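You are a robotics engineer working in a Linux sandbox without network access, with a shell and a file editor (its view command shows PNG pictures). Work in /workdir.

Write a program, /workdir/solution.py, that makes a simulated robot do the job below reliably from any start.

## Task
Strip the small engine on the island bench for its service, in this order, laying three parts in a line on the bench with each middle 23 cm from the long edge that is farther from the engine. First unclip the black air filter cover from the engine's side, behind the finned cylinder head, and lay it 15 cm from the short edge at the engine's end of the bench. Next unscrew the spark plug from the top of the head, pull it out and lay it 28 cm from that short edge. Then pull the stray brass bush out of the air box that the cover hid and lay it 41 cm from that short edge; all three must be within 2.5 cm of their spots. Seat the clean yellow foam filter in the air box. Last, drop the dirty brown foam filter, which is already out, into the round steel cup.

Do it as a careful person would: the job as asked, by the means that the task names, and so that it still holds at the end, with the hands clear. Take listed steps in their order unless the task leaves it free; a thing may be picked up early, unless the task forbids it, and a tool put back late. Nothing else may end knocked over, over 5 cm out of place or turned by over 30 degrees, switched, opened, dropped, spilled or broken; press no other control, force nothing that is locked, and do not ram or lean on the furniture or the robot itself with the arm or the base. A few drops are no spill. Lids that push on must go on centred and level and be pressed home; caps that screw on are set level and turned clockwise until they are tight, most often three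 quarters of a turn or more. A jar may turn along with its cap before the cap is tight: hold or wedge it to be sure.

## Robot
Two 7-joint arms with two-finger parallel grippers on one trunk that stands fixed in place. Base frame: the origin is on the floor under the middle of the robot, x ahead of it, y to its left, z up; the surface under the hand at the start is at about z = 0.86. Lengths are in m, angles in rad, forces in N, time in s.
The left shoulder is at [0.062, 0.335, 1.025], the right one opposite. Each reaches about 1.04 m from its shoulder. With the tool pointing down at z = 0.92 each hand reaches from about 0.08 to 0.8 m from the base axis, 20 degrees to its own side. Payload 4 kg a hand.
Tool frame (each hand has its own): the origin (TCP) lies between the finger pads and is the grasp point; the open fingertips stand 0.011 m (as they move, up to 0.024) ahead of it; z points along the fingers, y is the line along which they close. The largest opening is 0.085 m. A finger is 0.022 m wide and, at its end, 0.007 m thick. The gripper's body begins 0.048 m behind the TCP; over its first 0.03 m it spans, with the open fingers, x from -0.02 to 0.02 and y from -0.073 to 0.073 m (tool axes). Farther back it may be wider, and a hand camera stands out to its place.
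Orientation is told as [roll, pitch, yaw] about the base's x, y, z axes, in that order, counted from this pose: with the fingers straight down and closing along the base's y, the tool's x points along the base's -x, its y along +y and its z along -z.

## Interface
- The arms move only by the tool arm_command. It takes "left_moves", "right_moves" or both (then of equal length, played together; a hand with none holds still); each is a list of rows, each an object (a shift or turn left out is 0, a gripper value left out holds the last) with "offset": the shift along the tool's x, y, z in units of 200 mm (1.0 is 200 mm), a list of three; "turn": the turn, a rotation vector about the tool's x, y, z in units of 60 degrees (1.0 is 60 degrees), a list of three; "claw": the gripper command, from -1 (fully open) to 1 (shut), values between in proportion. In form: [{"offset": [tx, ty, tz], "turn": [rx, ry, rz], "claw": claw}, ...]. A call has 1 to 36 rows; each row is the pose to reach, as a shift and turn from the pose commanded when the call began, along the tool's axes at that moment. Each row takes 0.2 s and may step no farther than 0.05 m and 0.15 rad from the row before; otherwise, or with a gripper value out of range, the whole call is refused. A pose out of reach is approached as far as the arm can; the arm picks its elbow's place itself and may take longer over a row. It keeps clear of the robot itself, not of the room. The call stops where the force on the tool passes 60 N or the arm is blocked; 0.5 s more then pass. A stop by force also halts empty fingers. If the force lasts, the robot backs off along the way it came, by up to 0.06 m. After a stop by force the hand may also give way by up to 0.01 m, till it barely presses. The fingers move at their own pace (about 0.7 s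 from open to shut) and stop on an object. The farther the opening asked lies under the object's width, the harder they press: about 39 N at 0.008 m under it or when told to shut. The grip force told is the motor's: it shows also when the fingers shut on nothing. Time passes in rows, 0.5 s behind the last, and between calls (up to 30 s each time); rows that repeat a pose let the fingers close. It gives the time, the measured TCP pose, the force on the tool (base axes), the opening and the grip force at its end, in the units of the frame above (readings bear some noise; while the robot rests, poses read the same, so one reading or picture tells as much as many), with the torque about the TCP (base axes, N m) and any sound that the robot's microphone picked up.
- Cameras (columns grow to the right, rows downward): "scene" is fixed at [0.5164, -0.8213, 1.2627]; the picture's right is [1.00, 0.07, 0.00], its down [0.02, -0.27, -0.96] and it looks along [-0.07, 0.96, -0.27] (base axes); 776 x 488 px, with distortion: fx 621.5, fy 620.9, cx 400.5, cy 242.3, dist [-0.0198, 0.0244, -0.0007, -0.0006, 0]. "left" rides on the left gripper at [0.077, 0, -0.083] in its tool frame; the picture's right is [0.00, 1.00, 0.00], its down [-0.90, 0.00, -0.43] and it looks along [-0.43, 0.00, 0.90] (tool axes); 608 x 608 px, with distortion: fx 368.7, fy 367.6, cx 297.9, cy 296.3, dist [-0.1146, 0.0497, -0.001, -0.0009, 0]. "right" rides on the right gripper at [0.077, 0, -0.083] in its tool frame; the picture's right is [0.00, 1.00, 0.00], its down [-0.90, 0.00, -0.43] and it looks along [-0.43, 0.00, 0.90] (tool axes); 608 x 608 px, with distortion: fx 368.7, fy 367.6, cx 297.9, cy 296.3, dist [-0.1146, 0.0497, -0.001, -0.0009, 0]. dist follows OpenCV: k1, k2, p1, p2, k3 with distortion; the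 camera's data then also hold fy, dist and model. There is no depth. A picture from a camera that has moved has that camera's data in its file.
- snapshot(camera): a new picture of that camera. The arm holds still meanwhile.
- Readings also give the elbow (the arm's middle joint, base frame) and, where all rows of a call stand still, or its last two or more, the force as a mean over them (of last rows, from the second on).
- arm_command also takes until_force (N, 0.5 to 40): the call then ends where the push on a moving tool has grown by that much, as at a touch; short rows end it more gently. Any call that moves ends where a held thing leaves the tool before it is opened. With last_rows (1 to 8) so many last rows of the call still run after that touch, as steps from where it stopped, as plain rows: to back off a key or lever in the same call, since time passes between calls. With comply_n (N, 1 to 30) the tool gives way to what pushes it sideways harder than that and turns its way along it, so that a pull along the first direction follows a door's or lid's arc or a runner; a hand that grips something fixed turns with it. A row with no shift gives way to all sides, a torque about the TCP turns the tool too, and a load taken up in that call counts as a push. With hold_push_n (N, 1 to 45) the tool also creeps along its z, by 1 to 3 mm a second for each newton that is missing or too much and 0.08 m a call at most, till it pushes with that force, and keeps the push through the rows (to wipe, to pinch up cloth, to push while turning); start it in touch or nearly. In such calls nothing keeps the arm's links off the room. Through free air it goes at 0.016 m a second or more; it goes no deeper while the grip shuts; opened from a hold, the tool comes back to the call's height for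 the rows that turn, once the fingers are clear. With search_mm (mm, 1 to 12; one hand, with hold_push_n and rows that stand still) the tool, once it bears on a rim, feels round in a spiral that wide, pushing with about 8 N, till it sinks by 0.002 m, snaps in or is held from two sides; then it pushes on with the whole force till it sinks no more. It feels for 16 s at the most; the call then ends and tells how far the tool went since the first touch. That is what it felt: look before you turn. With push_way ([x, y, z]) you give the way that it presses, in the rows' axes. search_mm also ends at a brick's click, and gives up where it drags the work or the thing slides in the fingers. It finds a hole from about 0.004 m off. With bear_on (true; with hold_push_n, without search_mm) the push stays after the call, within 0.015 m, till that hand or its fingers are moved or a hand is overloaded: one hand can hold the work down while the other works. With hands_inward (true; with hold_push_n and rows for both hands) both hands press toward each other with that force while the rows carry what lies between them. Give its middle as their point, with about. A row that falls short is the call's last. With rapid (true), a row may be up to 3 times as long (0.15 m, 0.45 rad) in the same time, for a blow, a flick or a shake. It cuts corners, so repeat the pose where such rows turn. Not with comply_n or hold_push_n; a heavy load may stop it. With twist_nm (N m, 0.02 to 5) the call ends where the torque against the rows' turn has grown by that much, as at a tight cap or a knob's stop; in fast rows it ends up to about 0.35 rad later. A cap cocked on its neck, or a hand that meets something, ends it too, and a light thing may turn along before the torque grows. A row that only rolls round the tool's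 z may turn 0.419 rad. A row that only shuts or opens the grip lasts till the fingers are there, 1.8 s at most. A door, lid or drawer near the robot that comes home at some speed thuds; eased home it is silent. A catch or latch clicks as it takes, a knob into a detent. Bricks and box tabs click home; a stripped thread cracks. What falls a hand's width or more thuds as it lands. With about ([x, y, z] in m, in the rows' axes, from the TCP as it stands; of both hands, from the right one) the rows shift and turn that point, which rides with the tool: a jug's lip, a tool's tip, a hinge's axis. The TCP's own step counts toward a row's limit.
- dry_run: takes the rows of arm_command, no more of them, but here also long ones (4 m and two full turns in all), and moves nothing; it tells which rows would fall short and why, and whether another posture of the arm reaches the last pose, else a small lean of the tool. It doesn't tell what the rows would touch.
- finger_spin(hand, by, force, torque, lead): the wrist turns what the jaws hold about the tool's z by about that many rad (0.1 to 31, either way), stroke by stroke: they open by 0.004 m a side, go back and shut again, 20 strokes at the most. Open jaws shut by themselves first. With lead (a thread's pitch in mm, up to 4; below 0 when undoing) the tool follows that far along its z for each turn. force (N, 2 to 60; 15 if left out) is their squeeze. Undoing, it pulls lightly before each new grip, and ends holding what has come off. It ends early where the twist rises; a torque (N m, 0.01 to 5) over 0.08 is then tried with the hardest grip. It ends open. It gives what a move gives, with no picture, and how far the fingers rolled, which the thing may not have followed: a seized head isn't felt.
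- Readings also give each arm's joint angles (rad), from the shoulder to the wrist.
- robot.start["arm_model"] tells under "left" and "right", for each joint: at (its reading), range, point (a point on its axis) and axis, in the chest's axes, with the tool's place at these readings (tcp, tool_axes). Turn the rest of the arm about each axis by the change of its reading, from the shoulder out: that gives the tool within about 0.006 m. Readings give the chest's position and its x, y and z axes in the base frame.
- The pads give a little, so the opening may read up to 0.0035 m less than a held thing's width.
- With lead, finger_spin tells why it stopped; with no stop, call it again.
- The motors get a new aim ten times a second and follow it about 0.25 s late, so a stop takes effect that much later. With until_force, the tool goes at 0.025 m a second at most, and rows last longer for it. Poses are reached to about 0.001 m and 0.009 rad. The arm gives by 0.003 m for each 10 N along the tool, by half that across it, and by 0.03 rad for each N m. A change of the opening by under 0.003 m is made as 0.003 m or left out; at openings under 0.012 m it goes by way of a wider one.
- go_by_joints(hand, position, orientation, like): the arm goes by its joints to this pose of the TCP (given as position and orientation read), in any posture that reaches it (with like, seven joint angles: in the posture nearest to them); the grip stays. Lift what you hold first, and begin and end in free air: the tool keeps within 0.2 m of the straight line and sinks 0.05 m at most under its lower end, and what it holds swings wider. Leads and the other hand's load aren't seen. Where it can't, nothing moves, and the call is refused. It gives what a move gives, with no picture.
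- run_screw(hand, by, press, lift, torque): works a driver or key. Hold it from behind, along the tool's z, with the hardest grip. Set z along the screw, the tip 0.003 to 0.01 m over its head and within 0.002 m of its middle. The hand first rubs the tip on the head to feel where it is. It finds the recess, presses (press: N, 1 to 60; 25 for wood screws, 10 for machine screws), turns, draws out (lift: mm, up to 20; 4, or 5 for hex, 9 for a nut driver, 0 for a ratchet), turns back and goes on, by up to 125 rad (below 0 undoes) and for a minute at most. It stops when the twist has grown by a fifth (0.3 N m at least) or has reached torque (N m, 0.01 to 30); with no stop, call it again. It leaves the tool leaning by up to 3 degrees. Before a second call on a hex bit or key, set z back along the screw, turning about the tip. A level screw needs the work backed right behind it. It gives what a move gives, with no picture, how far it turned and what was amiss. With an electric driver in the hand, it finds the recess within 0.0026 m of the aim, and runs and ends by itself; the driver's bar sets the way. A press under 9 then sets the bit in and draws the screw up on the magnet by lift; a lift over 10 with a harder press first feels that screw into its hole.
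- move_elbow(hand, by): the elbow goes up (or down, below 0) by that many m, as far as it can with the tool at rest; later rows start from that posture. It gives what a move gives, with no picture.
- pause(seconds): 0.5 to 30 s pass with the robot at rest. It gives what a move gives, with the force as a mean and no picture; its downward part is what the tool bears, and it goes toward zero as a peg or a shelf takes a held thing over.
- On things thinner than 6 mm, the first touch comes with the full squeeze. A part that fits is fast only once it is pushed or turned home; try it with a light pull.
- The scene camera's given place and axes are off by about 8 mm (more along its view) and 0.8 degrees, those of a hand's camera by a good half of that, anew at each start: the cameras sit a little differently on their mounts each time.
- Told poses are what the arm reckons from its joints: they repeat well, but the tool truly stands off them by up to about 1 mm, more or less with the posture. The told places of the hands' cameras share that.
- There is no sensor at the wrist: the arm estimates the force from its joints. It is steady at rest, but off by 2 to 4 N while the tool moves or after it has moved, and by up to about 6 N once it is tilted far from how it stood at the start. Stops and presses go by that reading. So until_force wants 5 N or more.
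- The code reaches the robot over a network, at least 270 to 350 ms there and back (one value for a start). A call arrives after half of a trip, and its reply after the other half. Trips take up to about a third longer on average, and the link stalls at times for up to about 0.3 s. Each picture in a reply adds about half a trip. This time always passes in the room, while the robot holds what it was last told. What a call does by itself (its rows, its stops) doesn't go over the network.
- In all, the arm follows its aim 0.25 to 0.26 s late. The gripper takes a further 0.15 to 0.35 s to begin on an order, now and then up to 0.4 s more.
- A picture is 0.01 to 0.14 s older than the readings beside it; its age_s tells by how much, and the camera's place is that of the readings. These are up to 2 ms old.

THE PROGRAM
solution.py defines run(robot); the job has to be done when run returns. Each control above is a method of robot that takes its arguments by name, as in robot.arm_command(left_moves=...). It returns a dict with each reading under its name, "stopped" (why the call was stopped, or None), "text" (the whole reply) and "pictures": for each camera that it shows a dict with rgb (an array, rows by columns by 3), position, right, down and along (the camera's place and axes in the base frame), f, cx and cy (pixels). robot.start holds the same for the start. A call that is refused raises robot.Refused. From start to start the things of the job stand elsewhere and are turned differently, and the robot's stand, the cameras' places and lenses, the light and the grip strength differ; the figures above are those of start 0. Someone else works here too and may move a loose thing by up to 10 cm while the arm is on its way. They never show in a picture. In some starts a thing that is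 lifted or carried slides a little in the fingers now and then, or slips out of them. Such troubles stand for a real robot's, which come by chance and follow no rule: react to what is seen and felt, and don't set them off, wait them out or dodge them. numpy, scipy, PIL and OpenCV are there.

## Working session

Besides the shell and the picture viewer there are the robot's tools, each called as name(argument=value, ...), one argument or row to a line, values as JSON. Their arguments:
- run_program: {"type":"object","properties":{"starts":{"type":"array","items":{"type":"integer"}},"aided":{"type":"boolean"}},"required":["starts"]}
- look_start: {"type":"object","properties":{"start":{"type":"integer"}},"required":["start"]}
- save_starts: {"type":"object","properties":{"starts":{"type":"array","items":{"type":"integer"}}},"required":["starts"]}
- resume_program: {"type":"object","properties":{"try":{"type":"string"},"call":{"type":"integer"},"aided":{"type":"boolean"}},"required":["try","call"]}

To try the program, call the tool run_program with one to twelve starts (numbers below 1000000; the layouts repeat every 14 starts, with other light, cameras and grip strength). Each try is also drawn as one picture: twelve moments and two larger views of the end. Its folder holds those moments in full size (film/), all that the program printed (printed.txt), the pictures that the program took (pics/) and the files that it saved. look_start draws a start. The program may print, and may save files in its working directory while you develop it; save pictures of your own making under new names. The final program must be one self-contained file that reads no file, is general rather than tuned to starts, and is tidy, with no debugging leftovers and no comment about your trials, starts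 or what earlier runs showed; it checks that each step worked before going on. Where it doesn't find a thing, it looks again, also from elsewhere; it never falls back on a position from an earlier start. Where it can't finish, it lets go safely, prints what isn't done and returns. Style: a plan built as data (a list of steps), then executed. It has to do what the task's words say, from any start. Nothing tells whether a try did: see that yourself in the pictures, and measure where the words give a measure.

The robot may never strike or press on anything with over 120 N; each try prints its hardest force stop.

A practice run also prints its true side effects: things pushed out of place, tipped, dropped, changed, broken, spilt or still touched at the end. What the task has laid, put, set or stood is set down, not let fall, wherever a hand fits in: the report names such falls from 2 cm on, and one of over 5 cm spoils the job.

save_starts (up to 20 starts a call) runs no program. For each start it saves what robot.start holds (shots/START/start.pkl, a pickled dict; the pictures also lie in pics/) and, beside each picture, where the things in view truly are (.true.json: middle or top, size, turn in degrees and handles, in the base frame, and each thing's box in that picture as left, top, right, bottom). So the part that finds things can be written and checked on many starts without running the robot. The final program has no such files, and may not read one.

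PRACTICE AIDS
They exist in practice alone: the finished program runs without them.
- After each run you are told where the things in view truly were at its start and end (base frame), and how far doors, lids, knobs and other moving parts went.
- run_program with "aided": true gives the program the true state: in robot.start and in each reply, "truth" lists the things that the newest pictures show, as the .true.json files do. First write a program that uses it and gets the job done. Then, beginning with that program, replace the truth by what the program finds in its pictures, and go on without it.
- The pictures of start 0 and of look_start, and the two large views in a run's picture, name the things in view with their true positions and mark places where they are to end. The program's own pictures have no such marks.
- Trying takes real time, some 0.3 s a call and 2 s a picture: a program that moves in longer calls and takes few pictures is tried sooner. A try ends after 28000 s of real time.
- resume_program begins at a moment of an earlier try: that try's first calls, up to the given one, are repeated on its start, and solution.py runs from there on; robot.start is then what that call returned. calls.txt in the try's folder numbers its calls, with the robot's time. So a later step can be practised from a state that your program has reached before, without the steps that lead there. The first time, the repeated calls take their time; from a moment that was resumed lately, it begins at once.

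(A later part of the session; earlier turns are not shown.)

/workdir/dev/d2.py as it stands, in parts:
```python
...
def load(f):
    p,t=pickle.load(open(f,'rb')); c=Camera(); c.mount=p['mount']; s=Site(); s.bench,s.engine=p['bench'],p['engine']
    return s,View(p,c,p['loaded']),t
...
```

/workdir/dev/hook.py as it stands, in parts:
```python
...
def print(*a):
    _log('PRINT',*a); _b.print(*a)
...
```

```bash
cd /workdir && sed -n 330,800p dev/control.py
```

```text
            pose, top = self.find(thing, arm.look())
            if pose is None:
                pose, top = self.locate(arm, thing)
            if pose is not None and top.z == level and apart(pose, expected) < UNMOVED:
                self.home.setdefault(thing, pose)
                heading, shift = self.clearest_grip(arm, thing, pose, top, heading)
                take(arm, thing, at(pose, top.z), heading, shift=shift)
                return True
        raise Setback(f"the {thing.name} is not where it was")

    def set_down(self, arm, place):
        pose, opening = delivery_pose(arm, at(place, BENCH_Z)), arm.load.opening
        self.travel(arm, lifted(pose, 0.05))
        arm.touch_down(pose)
        gap = arm.told("finger_gap")
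        arm.release(gap + 0.006, max(opening, min(gap + 0.014, OPEN)))
        arm.rise(0.06)


# ---------------------------------------------------------------- the steps

FROM_LONG_EDGE = 0.23
SPOT_TOLERANCE = 0.018
PLUG_GRIP_Z = HEAD_Z + 0.029
PLUG_AT_A_SLANT = np.array([0.0085, 0.0, HEAD_Z + 0.031, 0.0, 0.7, 0.0])
PLUG_LAID_FLAT = np.array([-0.005, 0.0, 0.025, 0.0, -0.62, 0.0])
STROKE = 2 * PI / 3
BOX_RIM = rectangle(0.039, 0.037, BOX_RIM_Z, 0)[:, :3]


def sight(view, outline, near=None):
    """The flat pose of the bench's corner or the cylinder head in a view, or None."""
    cell, fine, span = (0.004, 0.015, 0.3) if outline is BENCH_CORNER else (0.002, 0.04, 0.2)
    if near is None:
        pose, score = search(view, outline, view.middle(outline[0, 2]), span, np.arange(-0.4, 0.41, fine), cell)
    else:
        pose, score = search(view, outline, near, 0.035, near[2] + fine * np.arange(-4, 5), cell)
    normals = trace(view, outline, pose, 8)[2]
    both_ways = len(normals) > 20 and np.linalg.svd(normals, compute_uv=False)[1] > 2.5
    return pose if score > 0.33 and both_ways else None


def sight_first(job, arm, outline, places, distance):
    for place in places:
        view = job.look_at(arm, at(place, outline[0, 2]), distance, 0.0)
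        pose = sight(view, outline)
        if pose is not None:
            return view, pose
    raise Setback("the bench's corner or the engine was not found")


def survey(job):
    """Sights the bench's corner and the cylinder head from several sides, which also shows how the cameras sit."""
    left, right = job.left, job.right
    first = right.look()
    view, corner = sight_first(job, right, BENCH_CORNER, [(0.42, -0.2), (0.42, 0.0), (0.42, -0.4), (0.6, -0.2)], 0.45)
    corner_views = [view, first, job.look_at(right, placed(corner, [0.1, 0.1, BENCH_Z]), 0.28, corner[2] + 1.7),
                    job.look_at(left, placed(corner, [0.1, 0.18, BENCH_Z]), 0.42)]
    beside = placed(corner, [(0.25, 0.6, 0), (0.25, 0.45, 0), (0.25, 0.72, 0), (0.45, 0.6, 0)])
    view, head = sight_first(job, left, HEAD_TOP, beside, 0.3)
    head_views = [view]
    for spin in (-PI / 2, PI / 2):
        job.travel(left, left.stance(at(head, HEAD_Z + 0.115), head[2] + spin))
        head_views.append(left.look())
    head_views.append(job.look_at(left, placed(head, [0.05, 0.01, HEAD_Z]), 0.23, head[2]))
    heads = [(view, pose) for view in head_views if (pose := sight(view, HEAD_TOP, head)) is not None]
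    corners = [(view, pose) for view in corner_views if (pose := sight(view, BENCH_CORNER, corner)) is not None]
    if len(heads) < 3 or len(corners) < 3 or job.site.measure(heads, corners) > 0.6:
        job.site = Site()
        raise Setback("the views of the bench and the engine do not agree")
    job.overviews = corner_views + head_views[:1]


def surveyed(job):
    return job.site.engine is not None


def find_in_box(job, finder):
    """A thing's flat pose (or None) on the air box's floor and the top view, from up to three sides."""
    box = job.site.box
    for distance, spin in ((0.22, 0.0), (0.27, 0.9), (0.24, -0.9)):
        view = job.look_at(job.left, at(box, BOX_FLOOR_Z), distance, box[2] + spin)
        pose, top = job.site.find(finder, view, [IN_BOX])
        if top.z == BOX_FLOOR_Z:
            return pose, top
    return None, top


def unclip_cover(job):
    arm, box = job.left, job.site.box
    foot = at(box, BOX_RIM_Z - 0.005)
    job.travel(arm, lifted(grasp_pose(arm, COVER, foot, box[2]), 0.07))
    take(arm, COVER, foot, box[2])
    arm.rise(0.022, step=0.005)


def unscrew_plug(job):
    """Turns the plug anticlockwise, stroke by stroke, until it follows a light pull."""
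    arm, engine = job.left, job.site.engine

    def stroke_start():
        return arm.stance(at(engine, PLUG_GRIP_Z), engine[2] - STROKE / 2)

    def mid_plane():
        pose = arm.measured()
        across = axes_of(pose)[:2, 1]
        return [*across, across @ pose[:2]]

    job.travel(arm, lifted(stroke_start(), 0.06))
    arm.grip(0.04)
    arm.lower(stroke_start())
    for _ in range(24):
        arm.grip(0.0)
        if not arm.grips():
            raise Setback("the fingers missed the spark plug")
        planes = [mid_plane()]
        arm.move(arm.aim + [0, 0, 0, 0, 0, STROKE], bound=True)
        planes.append(mid_plane())
        height = arm.measured()[2]
        arm.move(lifted(arm.aim, 0.004), bound=True)
        free = arm.measured()[2] - height > 0.0025
        arm.move(lifted(arm.aim, -0.004), bound=True)
        arm.grip(0.036)
        # The gripped plug draws the hand onto its mid-plane, so two grips tell its axis better than the camera.
        axis = np.linalg.solve(np.array(planes)[:, :2], np.array(planes)[:, 2])
        if apart(axis, engine) < 0.006:
            engine[:2] = axis
        arm.move(stroke_start())
        if free:
            return
    raise Setback("the spark plug does not come free")


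def remove_plug(job):
    """Takes the unscrewed plug out at a slant, so that a mild lean the other way lays it flat."""
    arm, engine = job.left, job.site.engine
    unscrew_plug(job)
    pose = shifted(swung(PLUG_AT_A_SLANT, engine[2] - STROKE), at(engine, 0.0))
    arm.move(arm.stance(at(engine, PLUG_GRIP_Z), pose[5]), pose)
    arm.seize(PLUG, PLUG_LAID_FLAT)
    arm.rise(0.024, step=0.005)


def centre_bush(job, pose):
    """Draws the bush away from the box's walls with the shut fingertips on its top, allowing for their sliding."""
    arm, box = job.left, job.site.box
    offset = local(box, at(pose, 0.0)).clip([-0.02, -0.014, 0.0], [0.02, 0.014, 0.0])
    start = arm.stance(placed(box, offset + (BOX_FLOOR_Z + 0.036) * UP), box[2])
    job.travel(arm, lifted(start, 0.07))
    arm.grip(0.0)
    arm.lower(lifted(start, 0.018))
    arm.touch_down(start)
    arm.move(shifted(arm.aim, at(1.5 * (box - pose), -0.001)), step=0.003, bound=True)
    arm.rise(0.07)


def pull_bush(job):
    arm, box = job.left, job.site.box
    for _ in range(3):
        pose, _ = find_in_box(job, find_bush)
        if pose is None:
            raise Setback("the bush is not to be seen in the air box")
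        x, y, _ = local(box, at(pose, 0.0))
        if abs(x) < 0.012 and abs(y) < 0.005:
            foot = placed(box, [x, np.clip(y, -0.002, 0.002), BOX_FLOOR_Z])
            arm.move(lifted(grasp_pose(arm, BUSH, foot, box[2], lean=0.25), 0.09))
            take(arm, BUSH, foot, box[2], lean=0.25)
            arm.rise(0.05, step=0.02)
            return
        centre_bush(job, pose)
    raise Setback("the bush lies too near to the air box's wall")


def spot(job, from_short_edge):
    return placed(job.site.bench, [from_short_edge, FROM_LONG_EDGE, BENCH_Z])


def strip(part, take_off, from_short_edge, job):
    """Takes a part off the engine, or up from where it has come to lie, and lays it on its spot."""
    job.home[part] = spot(job, from_short_edge)
    if job.left.load is None and not (part in job.last_place and job.fetch(job.left, part)):
        take_off(job)
    job.set_down(job.left, job.home[part])


def lies_on_spot(part, from_short_edge, job):
    pose, _ = job.locate(job.left, part)
    return pose is not None and apart(pose, spot(job, from_short_edge)) < SPOT_TOLERANCE


def fetch_filter(job, arm, foam, heading=None):
    """Picks up a filter, and a second time if it sits off the middle of the fingers."""
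    found = job.fetch(arm, foam, heading)
    if found and abs(foam_offset(arm.look(), arm.aim[:3] - arm.hold[:3], arm.aim[5])) > 0.006:
        arm.release(foam.opening)
        arm.rise(0.06)
        found = job.fetch(arm, foam, heading)
    if not found:
        raise Setback(f"the {foam.name} was not found")


def seat_filter(job):
    """Lets the filter into the box as far as the fingers fit, then presses it home with their tips."""
    arm, box = job.left, job.site.box
    if arm.load is None and not (CLEAN_FOAM in job.home and filter_is_seated(job)):
        fetch_filter(job, arm, CLEAN_FOAM, box[2])
    if arm.load is not None:
        pose = shifted(swung(arm.hold, box[2] - arm.hold[5]), at(box, BOX_FLOOR_Z + 0.02))
        job.travel(arm, lifted(pose, 0.035))
        arm.move(pose, step=0.005, touch=5)
        arm.release(0.058, 0.072)
        arm.rise(0.045)
    pose = arm.stance(at(box, BOX_FLOOR_Z + 0.046), box[2])
    arm.move(lifted(pose, 0.05))
    arm.grip(0.03)
    arm.touch_down(pose)
    arm.rise(0.06)


def filter_is_seated(job):
    pose, top = find_in_box(job, find_clean_foam)
    return pose is not None and top.read(yellow(top), placed(job.site.box, BOX_RIM)).mean() < 0.08


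def locate_cup(job):
    """The cup's flat pose, once two looks in a row agree, and the top view."""
    for _ in range(4):
        expected = job.last_place.get(CUP)
        cup, top = job.locate(job.right, CUP)
        if cup is None:
            break
        if expected is not None and apart(cup, expected) < UNMOVED:
            return cup, top
    raise Setback("the steel cup was not found")


def discard_filter(job):
    arm = job.right
    if arm.load is None:
        if filter_is_in_cup(job):
            return
        fetch_filter(job, arm, DIRTY_FOAM)
    cup, _ = locate_cup(job)
    pose = delivery_pose(arm, at(cup, CUP_RIM_Z - 0.007))  # any deeper, the opening fingers would jam in the cup
    job.travel(arm, lifted(pose, 0.035))
    if not shows_cup(arm.look(), cup):
        raise Setback("the steel cup is no longer under the hand")
    arm.move(pose, step=0.01, touch=5)
    arm.release(0.072)
    arm.rise(0.06)


def filter_is_in_cup(job):
    cup, top = locate_cup(job)
    middle = top.cast(at(cup, CUP_RIM_Z - 0.02)[None])[0]
    return any(cv2.contourArea(np.float32(blob)) > 0.0012 and apart(blob.mean(0), middle) < 0.03
               for blob in top.blobs(brown(top), 0.018))


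# ---------------------------------------------------------------- the plan

ATTEMPTS = 6


@dataclass(frozen=True)
class Step:
    what: str
    do: Callable
    check: Callable


def make_plan():
    parts = [("unclip", COVER, unclip_cover, 0.15),
             ("unscrew", PLUG, remove_plug, 0.28),
             ("pull out", BUSH, pull_bush, 0.41)]
    return [
        Step("measure the bench and the engine", survey, surveyed),
        *(Step(f"{verb} the {part.name} and lay it on its spot",
               partial(strip, part, take_off, from_short_edge), partial(lies_on_spot, part, from_short_edge))
          for verb, part, take_off, from_short_edge in parts),
        Step("seat the clean filter in the air box", seat_filter, filter_is_seated),
        Step("drop the dirty filter into the steel cup", discard_filter, filter_is_in_cup),
    ]


def tried(what, action, *arguments):
    """The action's result; False, and a printed word, where it meets a setback."""
    try:
        return action(*arguments)
    except Setback as setback:
        print(f"{what}: {setback}")
        return False


def back_off(job):
    """Takes the empty hands up and away from whatever they are near."""
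    for arm in (job.left, job.right):
        if arm.load is None:
            if arm.grips():
                arm.grip(min(OPEN, arm.told("finger_gap") + 0.012))
            arm.move(job.made_safe(arm, arm.aim))


def attempt(job, step):
    back_off(job)
    step.do(job)
    if not step.check(job):
        raise Setback("not right yet")
    return True


def carry_out(job, step):
    return any(tried(step.what, attempt, job, step) for _ in range(ATTEMPTS))


def withdraw(job):
    """Sets down what a hand still holds and parks both arms."""
    for arm in (job.left, job.right):
        if arm.load is not None:
            job.set_down(arm, job.home[arm.load])
    back_off(job)
    job.park(job.left)
    job.park(job.right)
    return True


def run(robot):
    job, plan = Job(robot), make_plan()
    undone = list(plan)
    while undone and carry_out(job, undone[0]):
        undone.pop(0)
    if not undone:
        # Someone may have moved a thing meanwhile, so every result is checked once more.
        undone = [step for step in plan if not (tried(step.what, step.check, job) or carry_out(job, step))]
    any(tried("clear the hands", withdraw, job) for _ in range(ATTEMPTS))
    print("Not done: " + "; ".join(step.what for step in undone) if undone else "The job is done.")
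```

```bash
cd /workdir && ls runs | tail -30; cat dev/s.sh dev/f.sh; cat dev/hook.py; ls runs/017_start131; cat runs/017_start131/printed.txt | head -40
```

```text
010_start117
010_start118
010_start119
011_start120
011_start121
011_start122
011_start123
011_start124
011_start125
012_start122
012_start126
013_start122
014_start127
014_start128
014_start129
014_start130
014_start131
014_start132
014_start133
014_start134
014_start135
014_start136
015_start122
016_start131
016_start133
016_start137
016_start138
016_start139
016_start142
017_start131
#!/bin/bash
# s.sh run from to name  -- short log with the truth of one thing
python3 - "$@" <<'P'
import sys,re
run,a,b,name=sys.argv[1],int(sys.argv[2]),int(sys.argv[3]),sys.argv[4]; last=0
for l in open(f'/workdir/runs/{run}/log.txt'):
    w=l.split()
    if w[0].isdigit(): last=int(w[0])
    if not a<=last<=b: continue
    if w[0]=='PRINT': print('  PRINT',l.split(':')[-1].strip()[:80]); continue
    if 'SNAP' in l or w[1]=='truth':
        m=re.search(r"\('[^']*"+name+r"[^']*', (\[[^]]*\]), ([^)]*)\)",l); print('  ',w[0],'SNAP' if 'SNAP' in l else 'truth',m.groups() if m else '-'); continue
    m=re.match(r'(\d+) (\S+) ([lr]) t ([\d.]+) (\[.*?\]) (\[.*?\]) F (\[.*?\]) gap (\S+) (\S+) q (\[.*?\]) E \[.*?\](.*)',l)
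    if m:
        f=lambda s,n:' '.join(f'{x:.{n}f}' for x in eval(s))
        print(m[1],'/'.join(m[2].split('/')[-3:]),m[3],f(m[5],3),'|',f(m[6],2),'| F',f(m[7],0),'| g',m[8],m[9],('| q '+f(m[10],1)) if len(sys.argv)>5 else '',re.sub(r'stopped in row (\d+) \(\w+ hand\)',r'STOP\1',m[11]).strip()[:60])
P
#!/bin/bash
# f.sh run pattern before after [maxlines]
grep -n "$2" -B$3 -A$4 runs/$1/log.txt | grep -v " truth " | sed -E 's/ q \[[^]]*\]( E \[[^]]*\])?//; s/SNAP .*/SNAP/; s/^[0-9]+[-:]//; s/stopped in row ([0-9]+) \([a-z]+ hand\): the force on the tool changed.*/TOUCH \1/; s/look_at\/travel\/|_drop_travel\///g; s/ t [0-9.]+ / /' | cut -c1-${6:-190} | head -${5:-40}


# ---- dev hook
import pickle as _pk, builtins as _b, time as _t
def _log(*a):
    with open('log.txt','a') as f: _b.print(*a,file=f)
def print(*a):
    _log('PRINT',*a); _b.print(*a)
class _R:
    def __init__(s,r): s.r=r; s.start=r.start; s.Refused=r.Refused; s.n=0; s.job=None
    def __getattr__(s,name):
        def f(**k):
            import inspect
            who='/'.join(x.function for x in inspect.stack(0)[1:12][::-1] if x.function not in("run","_run","_run_code","tried","attempt","carry_out",'command','<listcomp>','<genexpr>','<module>'))
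            o=getattr(s.r,name)(**k); s.n+=1
            if name=='snapshot':
                c=k['camera']; j=_J[0]; arm=getattr(j,c)
                p=dict(o['pictures'][c],cam=c,mount=arm.camera.mount,loaded=arm.load is not None,bench=j.site.bench,engine=j.site.engine,tcp=arm.aim,who=who)
                _pk.dump((p,o.get('truth')),open(f'{s.n:03d}_{c[0]}.pkl','wb'))
                _log(s.n,who,'SNAP',[(x['name'][:9],x.get('centre'),x.get('tilt')) for x in o.get('truth',[]) if any(w in x['name'] for w in('foam','cover','spark','bush','cup'))])
            else:
                h=k.get('hand') or ('left' if 'left_moves' in k else 'right')
                if len(k.get(h+'_moves',[]))>1 and getattr(_J[0],h).load is not None or o['stopped'] and 'left the tool' in o['stopped']: _log(s.n,'truth',[(x['name'][:9],x.get('centre'),x.get('tilt')) for x in o.get('truth',[]) if any(w in x['name'] for w in('foam','cover','spark','bush','cup'))])
                _log(s.n,who,h[0],'t',o['time_s'],o[h+'_position'],o[h+'_orientation'],'F',o[h+'_force'],'gap',o[h+'_finger_gap'],o[h+'_grip_force'],'q',o[h+'_joint angles'],'E',o[h+'_elbow'],o['stopped'] or '',[l[:200] for l in o['text'].split('\n') if not l.startswith(('left_','right_','chest','time','left joints','right joints','stopped'))] or '')
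            return o
        return f
_J=[]; _init=Job.__init__
def _i(self,robot): _init(self,robot); _J.append(self)
Job.__init__=_i
_run=run
def run(robot):
    _run(_R(robot)); j=_J[0]; _log('SITE',j.site.bench,j.site.engine,j.left.camera.mount,j.right.camera.mount)
001_r.pkl
004_r.pkl
006_r.pkl
009_l.pkl
011_l.pkl
013_l.pkl
016_l.pkl
018_l.pkl
020_l.pkl
022_l.pkl
032_l.pkl
034_l.pkl
036_l.pkl
038_l.pkl
040_l.pkl
042_l.pkl
044_l.pkl
046_l.pkl
048_l.pkl
050_l.pkl
052_l.pkl
054_l.pkl
062_l.pkl
064_l.pkl
066_l.pkl
068_l.pkl
070_l.pkl
072_l.pkl
074_l.pkl
076_l.pkl
078_l.pkl
080_l.pkl
082_l.pkl
084_l.pkl
092_l.pkl
094_l.pkl
096_l.pkl
098_l.pkl
100_l.pkl
102_l.pkl
104_l.pkl
106_l.pkl
108_l.pkl
110_l.pkl
112_l.pkl
114_l.pkl
122_l.pkl
124_l.pkl
126_l.pkl
128_l.pkl
130_l.pkl
132_l.pkl
134_l.pkl
136_l.pkl
138_l.pkl
140_l.pkl
142_l.pkl
144_l.pkl
152_l.pkl
154_l.pkl
156_l.pkl
158_l.pkl
160_l.pkl
162_l.pkl
164_l.pkl
166_l.pkl
168_l.pkl
170_l.pkl
172_l.pkl
174_l.pkl
calls.txt
film
film.png
log.txt
pics
printed.txt
solution.py
unscrew the spark plug and lay it on its spot: the spark plug slipped out of the fingers
unscrew the spark plug and lay it on its spot: the fingers missed the spark plug
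unscrew the spark plug and lay it on its spot: the fingers missed the spark plug
unscrew the spark plug and lay it on its spot: the fingers missed the spark plug
unscrew the spark plug and lay it on its spot: the fingers missed the spark plug
unscrew the spark plug and lay it on its spot: the fingers missed the spark plug
False
```

```bash
cd /workdir && cat dev/drops.py; cat /tmp/x.py; ls /tmp/*.py
```

```text
# ---- dev: simulated drops
import random as _rd, sys as _sys
_travel=Job.travel; _D={}; _rng=_rd.Random()
def _drop_travel(self,arm,goal):
    thing=arm.load
    if not _rng.seeded: _rng.seed(str(arm.robot.start['right_position'])+str(arm.robot.start['pictures']['left']['rgb'][:3,:30].tolist())+_SALT); _rng.seeded=True
    if thing is not None and thing not in _D and (_sys._getframe(1).f_code.co_name!='look_at' or _rng.random()<0.6):
        _D[thing]=1; key={'air':'filter cover','spark':'spark','brass':'bush','clean':'new foam','dirty':'dirty'}[thing.name.split()[0]]
        pr,lo,hi=_P[key]
        if _rng.random()<pr:
            self.park(self.other(arm))
            path = [self.made_safe(arm,q) for q in np.linspace(arm.aim, goal, math.ceil(apart(arm.aim, goal) / 0.03) + 2)]
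            P=[arm.aim]
            for p in list(path)+[goal]:
                n=max(np.linalg.norm((p-P[-1])[:3])/0.04,(np.linalg.norm((p-P[-1])[3:5])+abs((p-P[-1])[5]))/0.14)
                P+=list(np.linspace(P[-1],p,math.ceil(n-1e-3)+1)[1:])
            k=int(_rng.uniform(lo,hi)*len(P)); part=(P+[P[-1]]*3)[1:k+4]; ax=axes_of(arm.aim); g=arm.told('finger_gap')
            rows=[{"offset": list((p[:3]-arm.aim[:3])@ax/0.2),"turn": list(Rotation.from_matrix(ax.T@axes_of(p)).as_rotvec()/(PI/3))} for p in part]
            rows[k]['claw']=1-2*min(OPEN,max(g+0.012,thing.width+0.014))/OPEN
            arm.command(rows[-36:]); arm.aim=arm.measured()
            arm.grip(thing.squeeze); o2=arm.robot.r.snapshot(camera='scene'); o=arm.robot.r.snapshot(camera=arm.side); arm.robot.n+=2
            tt=[(np.round(np.subtract(x['centre'],at(self.site.engine,0)),3).tolist(),x.get('tilt')) for x in o2.get('truth',[])+o.get('truth',[]) if key in x['name']][:1]
            print('DROP',key,f'{k}/{len(P)}','to',tt)
            arm.check_load()
    _travel(self,arm,goal)
_rng.seeded=False
Job.travel=_drop_travel
def _run(robot):
    job, plan = Job(robot), make_plan()
    for step in plan:
        if not carry_out(job,step): print('FAILED',step.what); tried('w',withdraw,job)
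    withdraw(job)
_P={'filter cover':(1,0,1),'spark':(0.5,0.3,1),'bush':(1,0,0.12),'new foam':(1,0.45,1),'dirty':(1,0,1)}; _SALT='b'
ATTEMPTS=3
/tmp/cupt.py
/tmp/extra.py
/tmp/t.py
/tmp/x.py
```

```bash
cd /workdir && dev/s.sh 017_start131 15 32 spark; echo; grep -n "slipped" runs/014_start136/log.txt
```

```text
15 survey/travel/move l 0.523 0.312 1.161 | -0.00 0.00 -1.57 | F -0 -1 -1 | g 0.0851 0.0  
   16 SNAP -
17 look_at/travel/move l 0.496 0.323 1.183 | 0.00 0.15 3.14 | F 1 1 -1 | g 0.0851 0.2  
   18 SNAP -
19 look_at/travel/move l 0.440 0.321 1.131 | 0.00 0.15 3.11 | F 1 0 -0 | g 0.0851 0.0  
   20 SNAP -
21 fetch/travel/move l 0.505 0.281 1.151 | -0.00 0.00 -2.04 | F -0 -0 0 | g 0.0851 0.1  
   22 SNAP -
23 fetch/take/grip l 0.505 0.281 1.151 | -0.00 0.00 -2.05 | F 0 0 0 | g 0.0384 0.0  
24 fetch/take/move l 0.511 0.293 1.111 | -0.00 0.00 -2.05 | F -1 -1 0 | g 0.0384 0.0  
25 take/lower/move l 0.511 0.293 1.071 | -0.00 0.00 -2.05 | F -1 -1 1 | g 0.0384 0.1  
26 take/seize/grip l 0.511 0.292 1.071 | -0.00 0.00 -2.04 | F 0 -1 1 | g 0.0237 30.0  
   27 truth -
27 set_down/travel/move l 0.541 0.165 1.130 | 0.00 0.00 -2.04 | F -0 -0 -0 | g 0.0 23.9  STOP8: the held thing left the tool; the commanded pose is n
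28 move/check_load/grip l 0.541 0.165 1.130 | 0.01 0.00 -2.04 | F -0 -0 -0 | g 0.0 24.6  
  PRINT the spark plug slipped out of the fingers
29 back_off/move l 0.541 0.165 1.132 | 0.01 0.00 -2.04 | F 0 -0 0 | g 0.0 24.6  
30 look_at/travel/move l 0.467 0.191 1.131 | 0.00 0.15 2.80 | F -0 -1 -1 | g 0.0 24.0  
31 look_at/look/grip l 0.467 0.191 1.131 | 0.00 0.15 2.81 | F -0 -1 -1 | g 0.0851 0.0  
   32 SNAP -

79:PRINT unscrew the spark plug and lay it on its spot: the spark plug slipped out of the fingers
92:PRINT unscrew the spark plug and lay it on its spot: the spark plug slipped out of the fingers
```

```bash
cd /workdir && sed -n 74,108p runs/014_start136/log.txt | cut -c1-260; python3 - <<'P'
import pickle
for n in ('020','022'):
    p,t=pickle.load(open(f'/workdir/runs/017_start131/{n}_l.pkl','rb'))
    print(n,p['engine'],t)
P
```

```text
71 strip/remove_plug/seize/grip l t 154.4 [0.4159, 0.3122, 1.0776] [-0.003, -0.702, 1.049] F [2.0, 0.2, -0.8] gap 0.0209 41.9 q [0.276, 0.094, -0.391, 1.909, 0.752, 1.344, 1.173] E [0.097, 0.326, 1.4438]  
72 truth [('air filte', [0.351, -0.051, 0.876], 0), ('sooty spa', [0.42, 0.32, 1.093], 0), ('new foam ', [0.32, 0.1, 0.872], None), ('dirty foa', [0.72, -0.15, 0.872], None), ('steel par', [0.335, -0.174, 0.885], 0)]
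72 strip/remove_plug/rise/move l t 156.2 [0.4156, 0.3123, 1.1013] [-0.005, -0.7, 1.049] F [-0.2, 0.7, -0.7] gap 0.0209 41.5 q [0.271, 0.07, -0.389, 1.854, 0.733, 1.395, 1.236] E [0.0869, 0.328, 1.445]  
73 truth [('air filte', [0.351, -0.051, 0.876], 0), ('sooty spa', [0.533, -0.001, 0.875], 78), ('new foam ', [0.32, 0.1, 0.872], None), ('dirty foa', [0.72, -0.15, 0.872], None), ('steel par', [0.335, -0.174, 0.885], 0)]
73 strip/set_down/travel/move l t 161.0 [0.4826, -0.0457, 0.9346] [0.003, 0.619, 1.408] F [-0.4, -0.4, 0.5] gap 0.0 32.0 q [0.066, 0.682, -0.567, 1.576, -0.34, 0.782, 1.468] E [0.323, 0.3187, 1.3531] stopped in row 19 (left hand): the held thing left the tool;
PRINT unscrew the spark plug and lay it on its spot: the spark plug slipped out of the fingers
74 back_off/move l t 161.9 [0.4827, -0.0455, 0.9656] [0.002, 0.616, 1.409] F [-0.3, -0.1, -0.6] gap 0.0 31.7 q [0.068, 0.639, -0.565, 1.536, -0.337, 0.855, 1.428] E [0.3079, 0.3199, 1.3651]  
75 strip/fetch/locate/look_at/travel/move l t 165.2 [0.4248, 0.0069, 1.0582] [0.0, 0.157, 2.414] F [0.1, 0.2, 1.0] gap 0.0 30.9 q [0.632, 0.321, -0.127, 1.447, 0.045, 1.22, -0.033] E [0.17, 0.2569, 1.424]  
76 strip/fetch/locate/look_at/look/grip l t 167.0 [0.4247, 0.0068, 1.0578] [0.0, 0.155, 2.412] F [0.3, -0.1, 0.5] gap 0.0852 0.1 q [0.632, 0.321, -0.127, 1.447, 0.047, 1.22, -0.033] E [0.1701, 0.2561, 1.4239]  
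77 strip/fetch/locate/look_at/look SNAP [('air filte', [0.351, -0.051, 0.876], 0), ('sooty spa', [0.54, 0.005, 0.87], 90), ('new foam ', [0.32, 0.1, 0.872], None), ('dirty foa', [0.72, -0.15, 0.872], None), ('steel par', [0.335, -0.174, 0.885], 0)]
78 strip/fetch/travel/move l t 170.3 [0.5397, 0.0062, 0.9646] [0.007, 0.0, 1.658] F [1.2, 0.2, 0.5] gap 0.0852 0.0 q [0.471, 0.724, -0.25, 1.082, 0.164, 1.358, 0.787] E [0.31, 0.209, 1.341]  
79 strip/fetch/look SNAP [('air filte', [0.351, -0.051, 0.876], 0), ('sooty spa', [0.54, 0.005, 0.87], 90), ('new foam ', [0.32, 0.1, 0.872], None), ('dirty foa', [0.72, -0.15, 0.872], None), ('steel par', [0.335, -0.174, 0.885], 0)]
80 strip/fetch/take/grip l t 172.4 [0.5399, 0.0062, 0.9644] [0.004, 0.0, 1.66] F [0.3, 0.1, 0.5] gap 0.0451 0.0 q [0.473, 0.724, -0.25, 1.084, 0.164, 1.356, 0.785] E [0.31, 0.209, 1.341]  
81 strip/fetch/take/move l t 173.7 [0.5406, 0.0078, 0.925] [0.005, 0.0, 1.66] F [-0.5, 0.9, 0.5] gap 0.0451 0.1 q [0.466, 0.754, -0.246, 1.159, 0.173, 1.253, 0.778] E [0.3191, 0.206, 1.3331]  
82 strip/fetch/take/lower/move l t 176.1 [0.5402, 0.0079, 0.8848] [-0.003, 0.0, 1.66] F [-0.8, 0.8, 1.1] gap 0.0451 0.0 q [0.469, 0.787, -0.237, 1.232, 0.187, 1.143, 0.764] E [0.327, 0.201, 1.3229]  
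83 strip/fetch/take/seize/grip l t 178.4 [0.5402, 0.0078, 0.8853] [-0.003, 0.0, 1.66] F [-0.5, 0.9, 1.3] gap 0.024 41.4 q [0.469, 0.785, -0.239, 1.232, 0.187, 1.143, 0.764] E [0.327, 0.201, 1.3229]  
84 truth [('air filte', [0.351, -0.051, 0.876], 0), ('sooty spa', [0.508, 0.01, 0.873], 82), ('new foam ', [0.32, 0.1, 0.872], None), ('dirty foa', [0.72, -0.15, 0.872], None), ('steel par', [0.335, -0.174, 0.885], 0)]
84 strip/set_down/travel/move l t 180.2 [0.5034, -0.0283, 0.9653] [-0.005, -0.002, 1.66] F [-0.5, 1.2, -0.5] gap 0.0 30.7 q [0.555, 0.696, -0.255, 1.133, 0.173, 1.328, 0.689] E [0.2911, 0.193, 1.3482] stopped in row 5 (left hand): the held thing left the tool;
PRINT unscrew the spark plug and lay it on its spot: the spark plug slipped out of the fingers
85 strip/fetch/locate/look_at/travel/move l t 182.6 [0.4417, 0.0211, 1.0575] [0.0, 0.152, 2.463] F [2.0, 0.1, 0.1] gap 0.0 29.9 q [0.599, 0.333, -0.112, 1.429, 0.042, 1.23, -0.035] E [0.176, 0.2569, 1.423]  
86 strip/fetch/locate/look_at/look/grip l t 184.6 [0.442, 0.021, 1.0573] [0.0, 0.15, 2.461] F [1.8, -0.2, 0.2] gap 0.0852 0.0 q [0.599, 0.335, -0.112, 1.428, 0.044, 1.232, -0.033] E [0.177, 0.257, 1.4222]  
87 strip/fetch/locate/look_at/look SNAP [('air filte', [0.351, -0.051, 0.876], 0), ('sooty spa', [0.504, 0.013, 0.87], 90), ('new foam ', [0.32, 0.1, 0.872], None), ('dirty foa', [0.72, -0.15, 0.872], None), ('steel par', [0.335, -0.174, 0.885], 0)]
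88 strip/fetch/travel/move l t 188.4 [0.505, 0.0146, 0.966] [0.0, 0.0, 1.257] F [1.3, -0.5, -1.1] gap 0.0852 0.1 q [0.429, 0.651, -0.347, 1.236, 0.216, 1.292, 1.114] E [0.2929, 0.2301, 1.3611]  
89 strip/fetch/look SNAP [('air filte', [0.351, -0.051, 0.876], 0), ('sooty spa', [0.504, 0.013, 0.87], 90), ('new foam ', [0.32, 0.1, 0.872], None), ('dirty foa', [0.72, -0.15, 0.872], None), ('steel par', [0.335, -0.174, 0.885], 0)]
90 strip/fetch/take/grip l t 190.8 [0.5046, 0.0146, 0.9659] [0.0, -0.002, 1.258] F [1.6, -0.5, -1.0] gap 0.0451 0.2 q [0.431, 0.651, -0.347, 1.237, 0.216, 1.29, 1.112] E [0.2922, 0.2301, 1.3609]  
91 strip/fetch/take/move l t 192.1 [0.506, 0.0164, 0.925] [0.002, -0.002, 1.258] F [0.3, 0.7, 0.2] gap 0.0451 0.0 q [0.426, 0.686, -0.34, 1.309, 0.23, 1.187, 1.101] E [0.3042, 0.226, 1.352]  
92 strip/fetch/take/lower/move l t 194.5 [0.5061, 0.0157, 0.8852] [0.002, -0.002, 1.258] F [1.1, 0.7, 1.1] gap 0.0451 0.2 q [0.429, 0.73, -0.33, 1.367, 0.248, 1.087, 1.087] E [0.316, 0.2191, 1.34]  
93 strip/fetch/take/seize/grip l t 196.1 [0.506, 0.0158, 0.8853] [0.0, -0.002, 1.258] F [1.1, 1.1, 1.3] gap 0.024 41.5 q [0.429, 0.728, -0.33, 1.368, 0.248, 1.087, 1.087] E [0.316, 0.2191, 1.34]  
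94 truth [('air filte', [0.351, -0.051, 0.876], 0), ('sooty spa', [0.48, -0.054, 0.921], 90), ('new foam ', [0.32, 0.1, 0.872], None), ('dirty foa', [0.72, -0.15, 0.872], None), ('steel par', [0.335, -0.174, 0.885], 0)]
94 strip/set_down/travel/move l t 198.5 [0.4813, -0.0506, 0.9357] [-0.002, 0.005, 1.259] F [0.6, 0.3, -0.8] gap 0.024 42.5 q [0.555, 0.726, -0.346, 1.199, 0.236, 1.253, 0.99] E [0.2991, 0.189, 1.3409]  
95 strip/set_down/touch_down/move l t 199.5 [0.4809, -0.0499, 0.9033] [-0.003, 0.0, 1.258] F [-1.1, 0.1, 0.2] gap 0.024 41.6 q [0.559, 0.754, -0.339, 1.253, 0.25, 1.171, 0.976] E [0.306, 0.183, 1.333]  
96 truth [('air filte', [0.351, -0.051, 0.876], 0), ('sooty spa', [0.481, -0.053, 0.872], 90), ('new foam ', [0.32, 0.1, 0.872], None), ('dirty foa', [0.72, -0.15, 0.872], None), ('steel par', [0.335, -0.174, 0.885], 0)]
96 strip/set_down/touch_down/move l t 201.5 [0.4816, -0.0507, 0.8838] [-0.003, 0.0, 1.258] F [-1.7, 0.4, 1.8] gap 0.0204 42.3 q [0.56, 0.777, -0.333, 1.276, 0.258, 1.127, 0.969] E [0.312, 0.179, 1.326] stopped in row 6 (left hand): the force on the tool change
97 strip/set_down/release/grip l t 202.9 [0.4816, -0.0507, 0.8838] [-0.003, 0.0, 1.258] F [-1.6, 0.2, 1.1] gap 0.0264 0.0 q [0.56, 0.777, -0.333, 1.276, 0.258, 1.127, 0.969] E [0.312, 0.179, 1.326]  
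98 strip/set_down/release/grip l t 204.4 [0.4817, -0.0507, 0.8838] [-0.003, 0.0, 1.258] F [-1.7, 0.3, 1.1] gap 0.0451 0.1 q [0.56, 0.777, -0.333, 1.276, 0.258, 1.127, 0.969] E [0.312, 0.179, 1.326]  
020 [ 0.51888675  0.31891303 -0.0026622 ] [{'name': 'air filter cover', 'centre': [0.45, -0.05, 0.876], 'size': [0.086, 0.082, 0.032], 'yaw': 0.0, 'tilt': 0, 'foot_top_z': [0.86, 0.891]}, {'name': 'sooty spark plug', 'centre': [0.507, 0.283, 1.056], 'size': [0.024, 0.021, 0.065], 'yaw': 154.0, 'tilt': 90, 'foot_top_z': [1.041, 1.072]}, {'name': 'new foam air filter', 'centre': [0.42, 0.1, 0.872], 'corners': [[0.389, 0.07, 0.873], [0.452, 0.07, 0.873], [0.452, 0.129, 0.873], [0.389, 0.129, 0.873]], 'top_z': 0.884}, {'name': 'engine air box', 'top': [0.63, 0.355, 0.989], 'size': [0.074, 0.07], 'yaw': 0.0}, {'name': 'dirty foam air filter', 'centre': [0.82, -0.15, 0.872], 'corners': [[0.788, -0.18, 0.873], [0.851, -0.18, 0.873], [0.851, -0.121, 0.873], [0.788, -0.121, 0.873]], 'top_z': 0.884}, {'name': 'steel parts cup', 'centre': [0.447, -0.206, 0.885], 'size': [0.1, 0.1, 0.05], 'yaw': -162.0, 'tilt': 0, 'foot_top_z': [0.86, 0.91]}, {'name': 'back left head bolt', 'centre': [0.476, 0.364, 1.051], 'moves': 'turns', 'axis': [0.0, 0.0, -1.0], 'pivot': [0.476, 0.364, 1.046], 'now': 240.0, 'shut_open': [0.0, 240.0]}, {'name': 'front left head bolt', 'centre': [0.476, 0.276, 1.051], 'moves': 'turns', 'axis': [0.0, 0.0, -1.0], 'pivot': [0.476, 0.276, 1.046], 'now': 150.0, 'shut_open': [0.0, 240.0]}, {'name': 'back right head bolt', 'centre': [0.564, 0.364, 1.051], 'moves': 'turns', 'axis': [0.0, 0.0, -1.0], 'pivot': [0.564, 0.364, 1.046], 'now': 240.0, 'shut_open': [0.0, 240.0]}, {'name': 'front right head bolt', 'centre': [0.564, 0.276, 1.051], 'moves': 'turns', 'axis': [0.0, 0.0, -1.0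], 'pivot': [0.564, 0.276, 1.046], 'now': 150.0, 'shut_open': [0.0, 240.0]}, {'name': 'engine flywheel', 'centre': [0.428, 0.32, 0.937], 'handles': [[0.399, 0.32, 0.978]], 'moves': 'turns', 'axis': [1.0, 0.0, 0.0], 'pivot': [0.44, 0.32, 0.935], 'now': 0.0, 'shut_open': [0.0, 360.0]}, {'name': 'oil filler cap', 'centre': [0.608, 0.265, 0.991], 'size': [0.038, 0.038, 0.026], 'yaw': 0.0, 'tilt': 0, 'foot_top_z': [0.978, 1.004]}, {'name': 'hex nut', 'centre': [0.34, 0.255, 0.868], 'size': [0.022, 0.019, 0.01], 'yaw': 180.0, 'tilt': 0, 'foot_top_z': [0.863, 0.873]}, {'name': 'nut bin', 'centre': [0.34, 0.22, 0.88], 'size': [0.072, 0.12, 0.04], 'yaw': 180.0, 'tilt': 0, 'foot_top_z': [0.86, 0.9]}, {'name': 'hex nut', 'centre': [0.34, 0.222, 0.868], 'size': [0.022, 0.019, 0.01], 'yaw': -160.0, 'tilt': 0, 'foot_top_z': [0.863, 0.873]}, {'name': 'hex nut', 'centre': [0.34, 0.189, 0.868], 'size': [0.022, 0.019, 0.01], 'yaw': -140.0, 'tilt': 0, 'foot_top_z': [0.863, 0.873]}]
022 [ 0.51888675  0.31891303 -0.0026622 ] [{'name': 'air filter cover', 'centre': [0.45, -0.05, 0.876], 'size': [0.086, 0.082, 0.032], 'yaw': 0.0, 'tilt': 0, 'foot_top_z': [0.86, 0.891]}, {'name': 'sooty spark plug', 'centre': [0.507, 0.283, 1.056], 'size': [0.024, 0.021, 0.065], 'yaw': 154.0, 'tilt': 90, 'foot_top_z': [1.041, 1.072]}, {'name': 'bronze bush', 'centre': [0.63, 0.355, 0.995], 'size': [0.026, 0.025, 0.012], 'yaw': 180.0, 'tilt': 0, 'foot_top_z': [0.989, 1.001]}, {'name': 'new foam air filter', 'centre': [0.42, 0.1, 0.872], 'corners': [[0.389, 0.07, 0.873], [0.452, 0.07, 0.873], [0.452, 0.129, 0.873], [0.389, 0.129, 0.873]], 'top_z': 0.884}, {'name': 'engine air box', 'top': [0.63, 0.355, 0.989], 'size': [0.074, 0.07], 'yaw': 0.0}, {'name': 'dirty foam air filter', 'centre': [0.82, -0.15, 0.872], 'corners':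 [[0.788, -0.18, 0.873], [0.851, -0.18, 0.873], [0.851, -0.121, 0.873], [0.788, -0.121, 0.873]], 'top_z': 0.884}, {'name': 'steel parts cup', 'centre': [0.447, -0.206, 0.885], 'size': [0.1, 0.1, 0.05], 'yaw': -162.0, 'tilt': 0, 'foot_top_z': [0.86, 0.91]}, {'name': 'front left head bolt', 'centre': [0.476, 0.276, 1.051], 'moves': 'turns', 'axis': [0.0, 0.0, -1.0], 'pivot': [0.476, 0.276, 1.046], 'now': 150.0, 'shut_open': [0.0, 240.0]}, {'name': 'front right head bolt', 'centre': [0.564, 0.276, 1.051], 'moves': 'turns', 'axis': [0.0, 0.0, -1.0], 'pivot': [0.564, 0.276, 1.046], 'now': 150.0, 'shut_open': [0.0, 240.0]}, {'name': 'back left head bolt', 'centre': [0.476, 0.364, 1.051], 'moves': 'turns', 'axis': [0.0, 0.0, -1.0], 'pivot': [0.476, 0.364, 1.046], 'now': 240.0, 'shut_open': [0.0, 240.0]}, {'name': 'back right head bolt', 'centre': [0.564, 0.364, 1.051], 'moves': 'turns', 'axis': [0.0, 0.0, -1.0], 'pivot': [0.564, 0.364, 1.046], 'now': 240.0, 'shut_open': [0.0, 240.0]}, {'name': 'oil filler cap', 'centre': [0.608, 0.265, 0.991], 'size': [0.038, 0.038, 0.026], 'yaw': 0.0, 'tilt': 0, 'foot_top_z': [0.978, 1.004]}, {'name': 'engine flywheel', 'centre': [0.428, 0.32, 0.937], 'handles': [[0.399, 0.32, 0.978]], 'moves': 'turns', 'axis': [1.0, 0.0, 0.0], 'pivot': [0.44, 0.32, 0.935], 'now': 0.0, 'shut_open': [0.0, 360.0]}, {'name': 'nut bin', 'centre': [0.34, 0.22, 0.88], 'size': [0.072, 0.12, 0.04], 'yaw': 180.0, 'tilt': 0, 'foot_top_z': [0.86, 0.9]}, {'name': 'hex nut', 'centre': [0.34, 0.255, 0.868], 'size': [0.022, 0.019, 0.01], 'yaw': 180.0, 'tilt': 0, 'foot_top_z': [0.863, 0.873]}, {'name': 'hex nut', 'centre': [0.34, 0.222, 0.868], 'size': [0.022, 0.019, 0.01], 'yaw': -160.0, 'tilt': 0, 'foot_top_z': [0.863, 0.873]}]
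```

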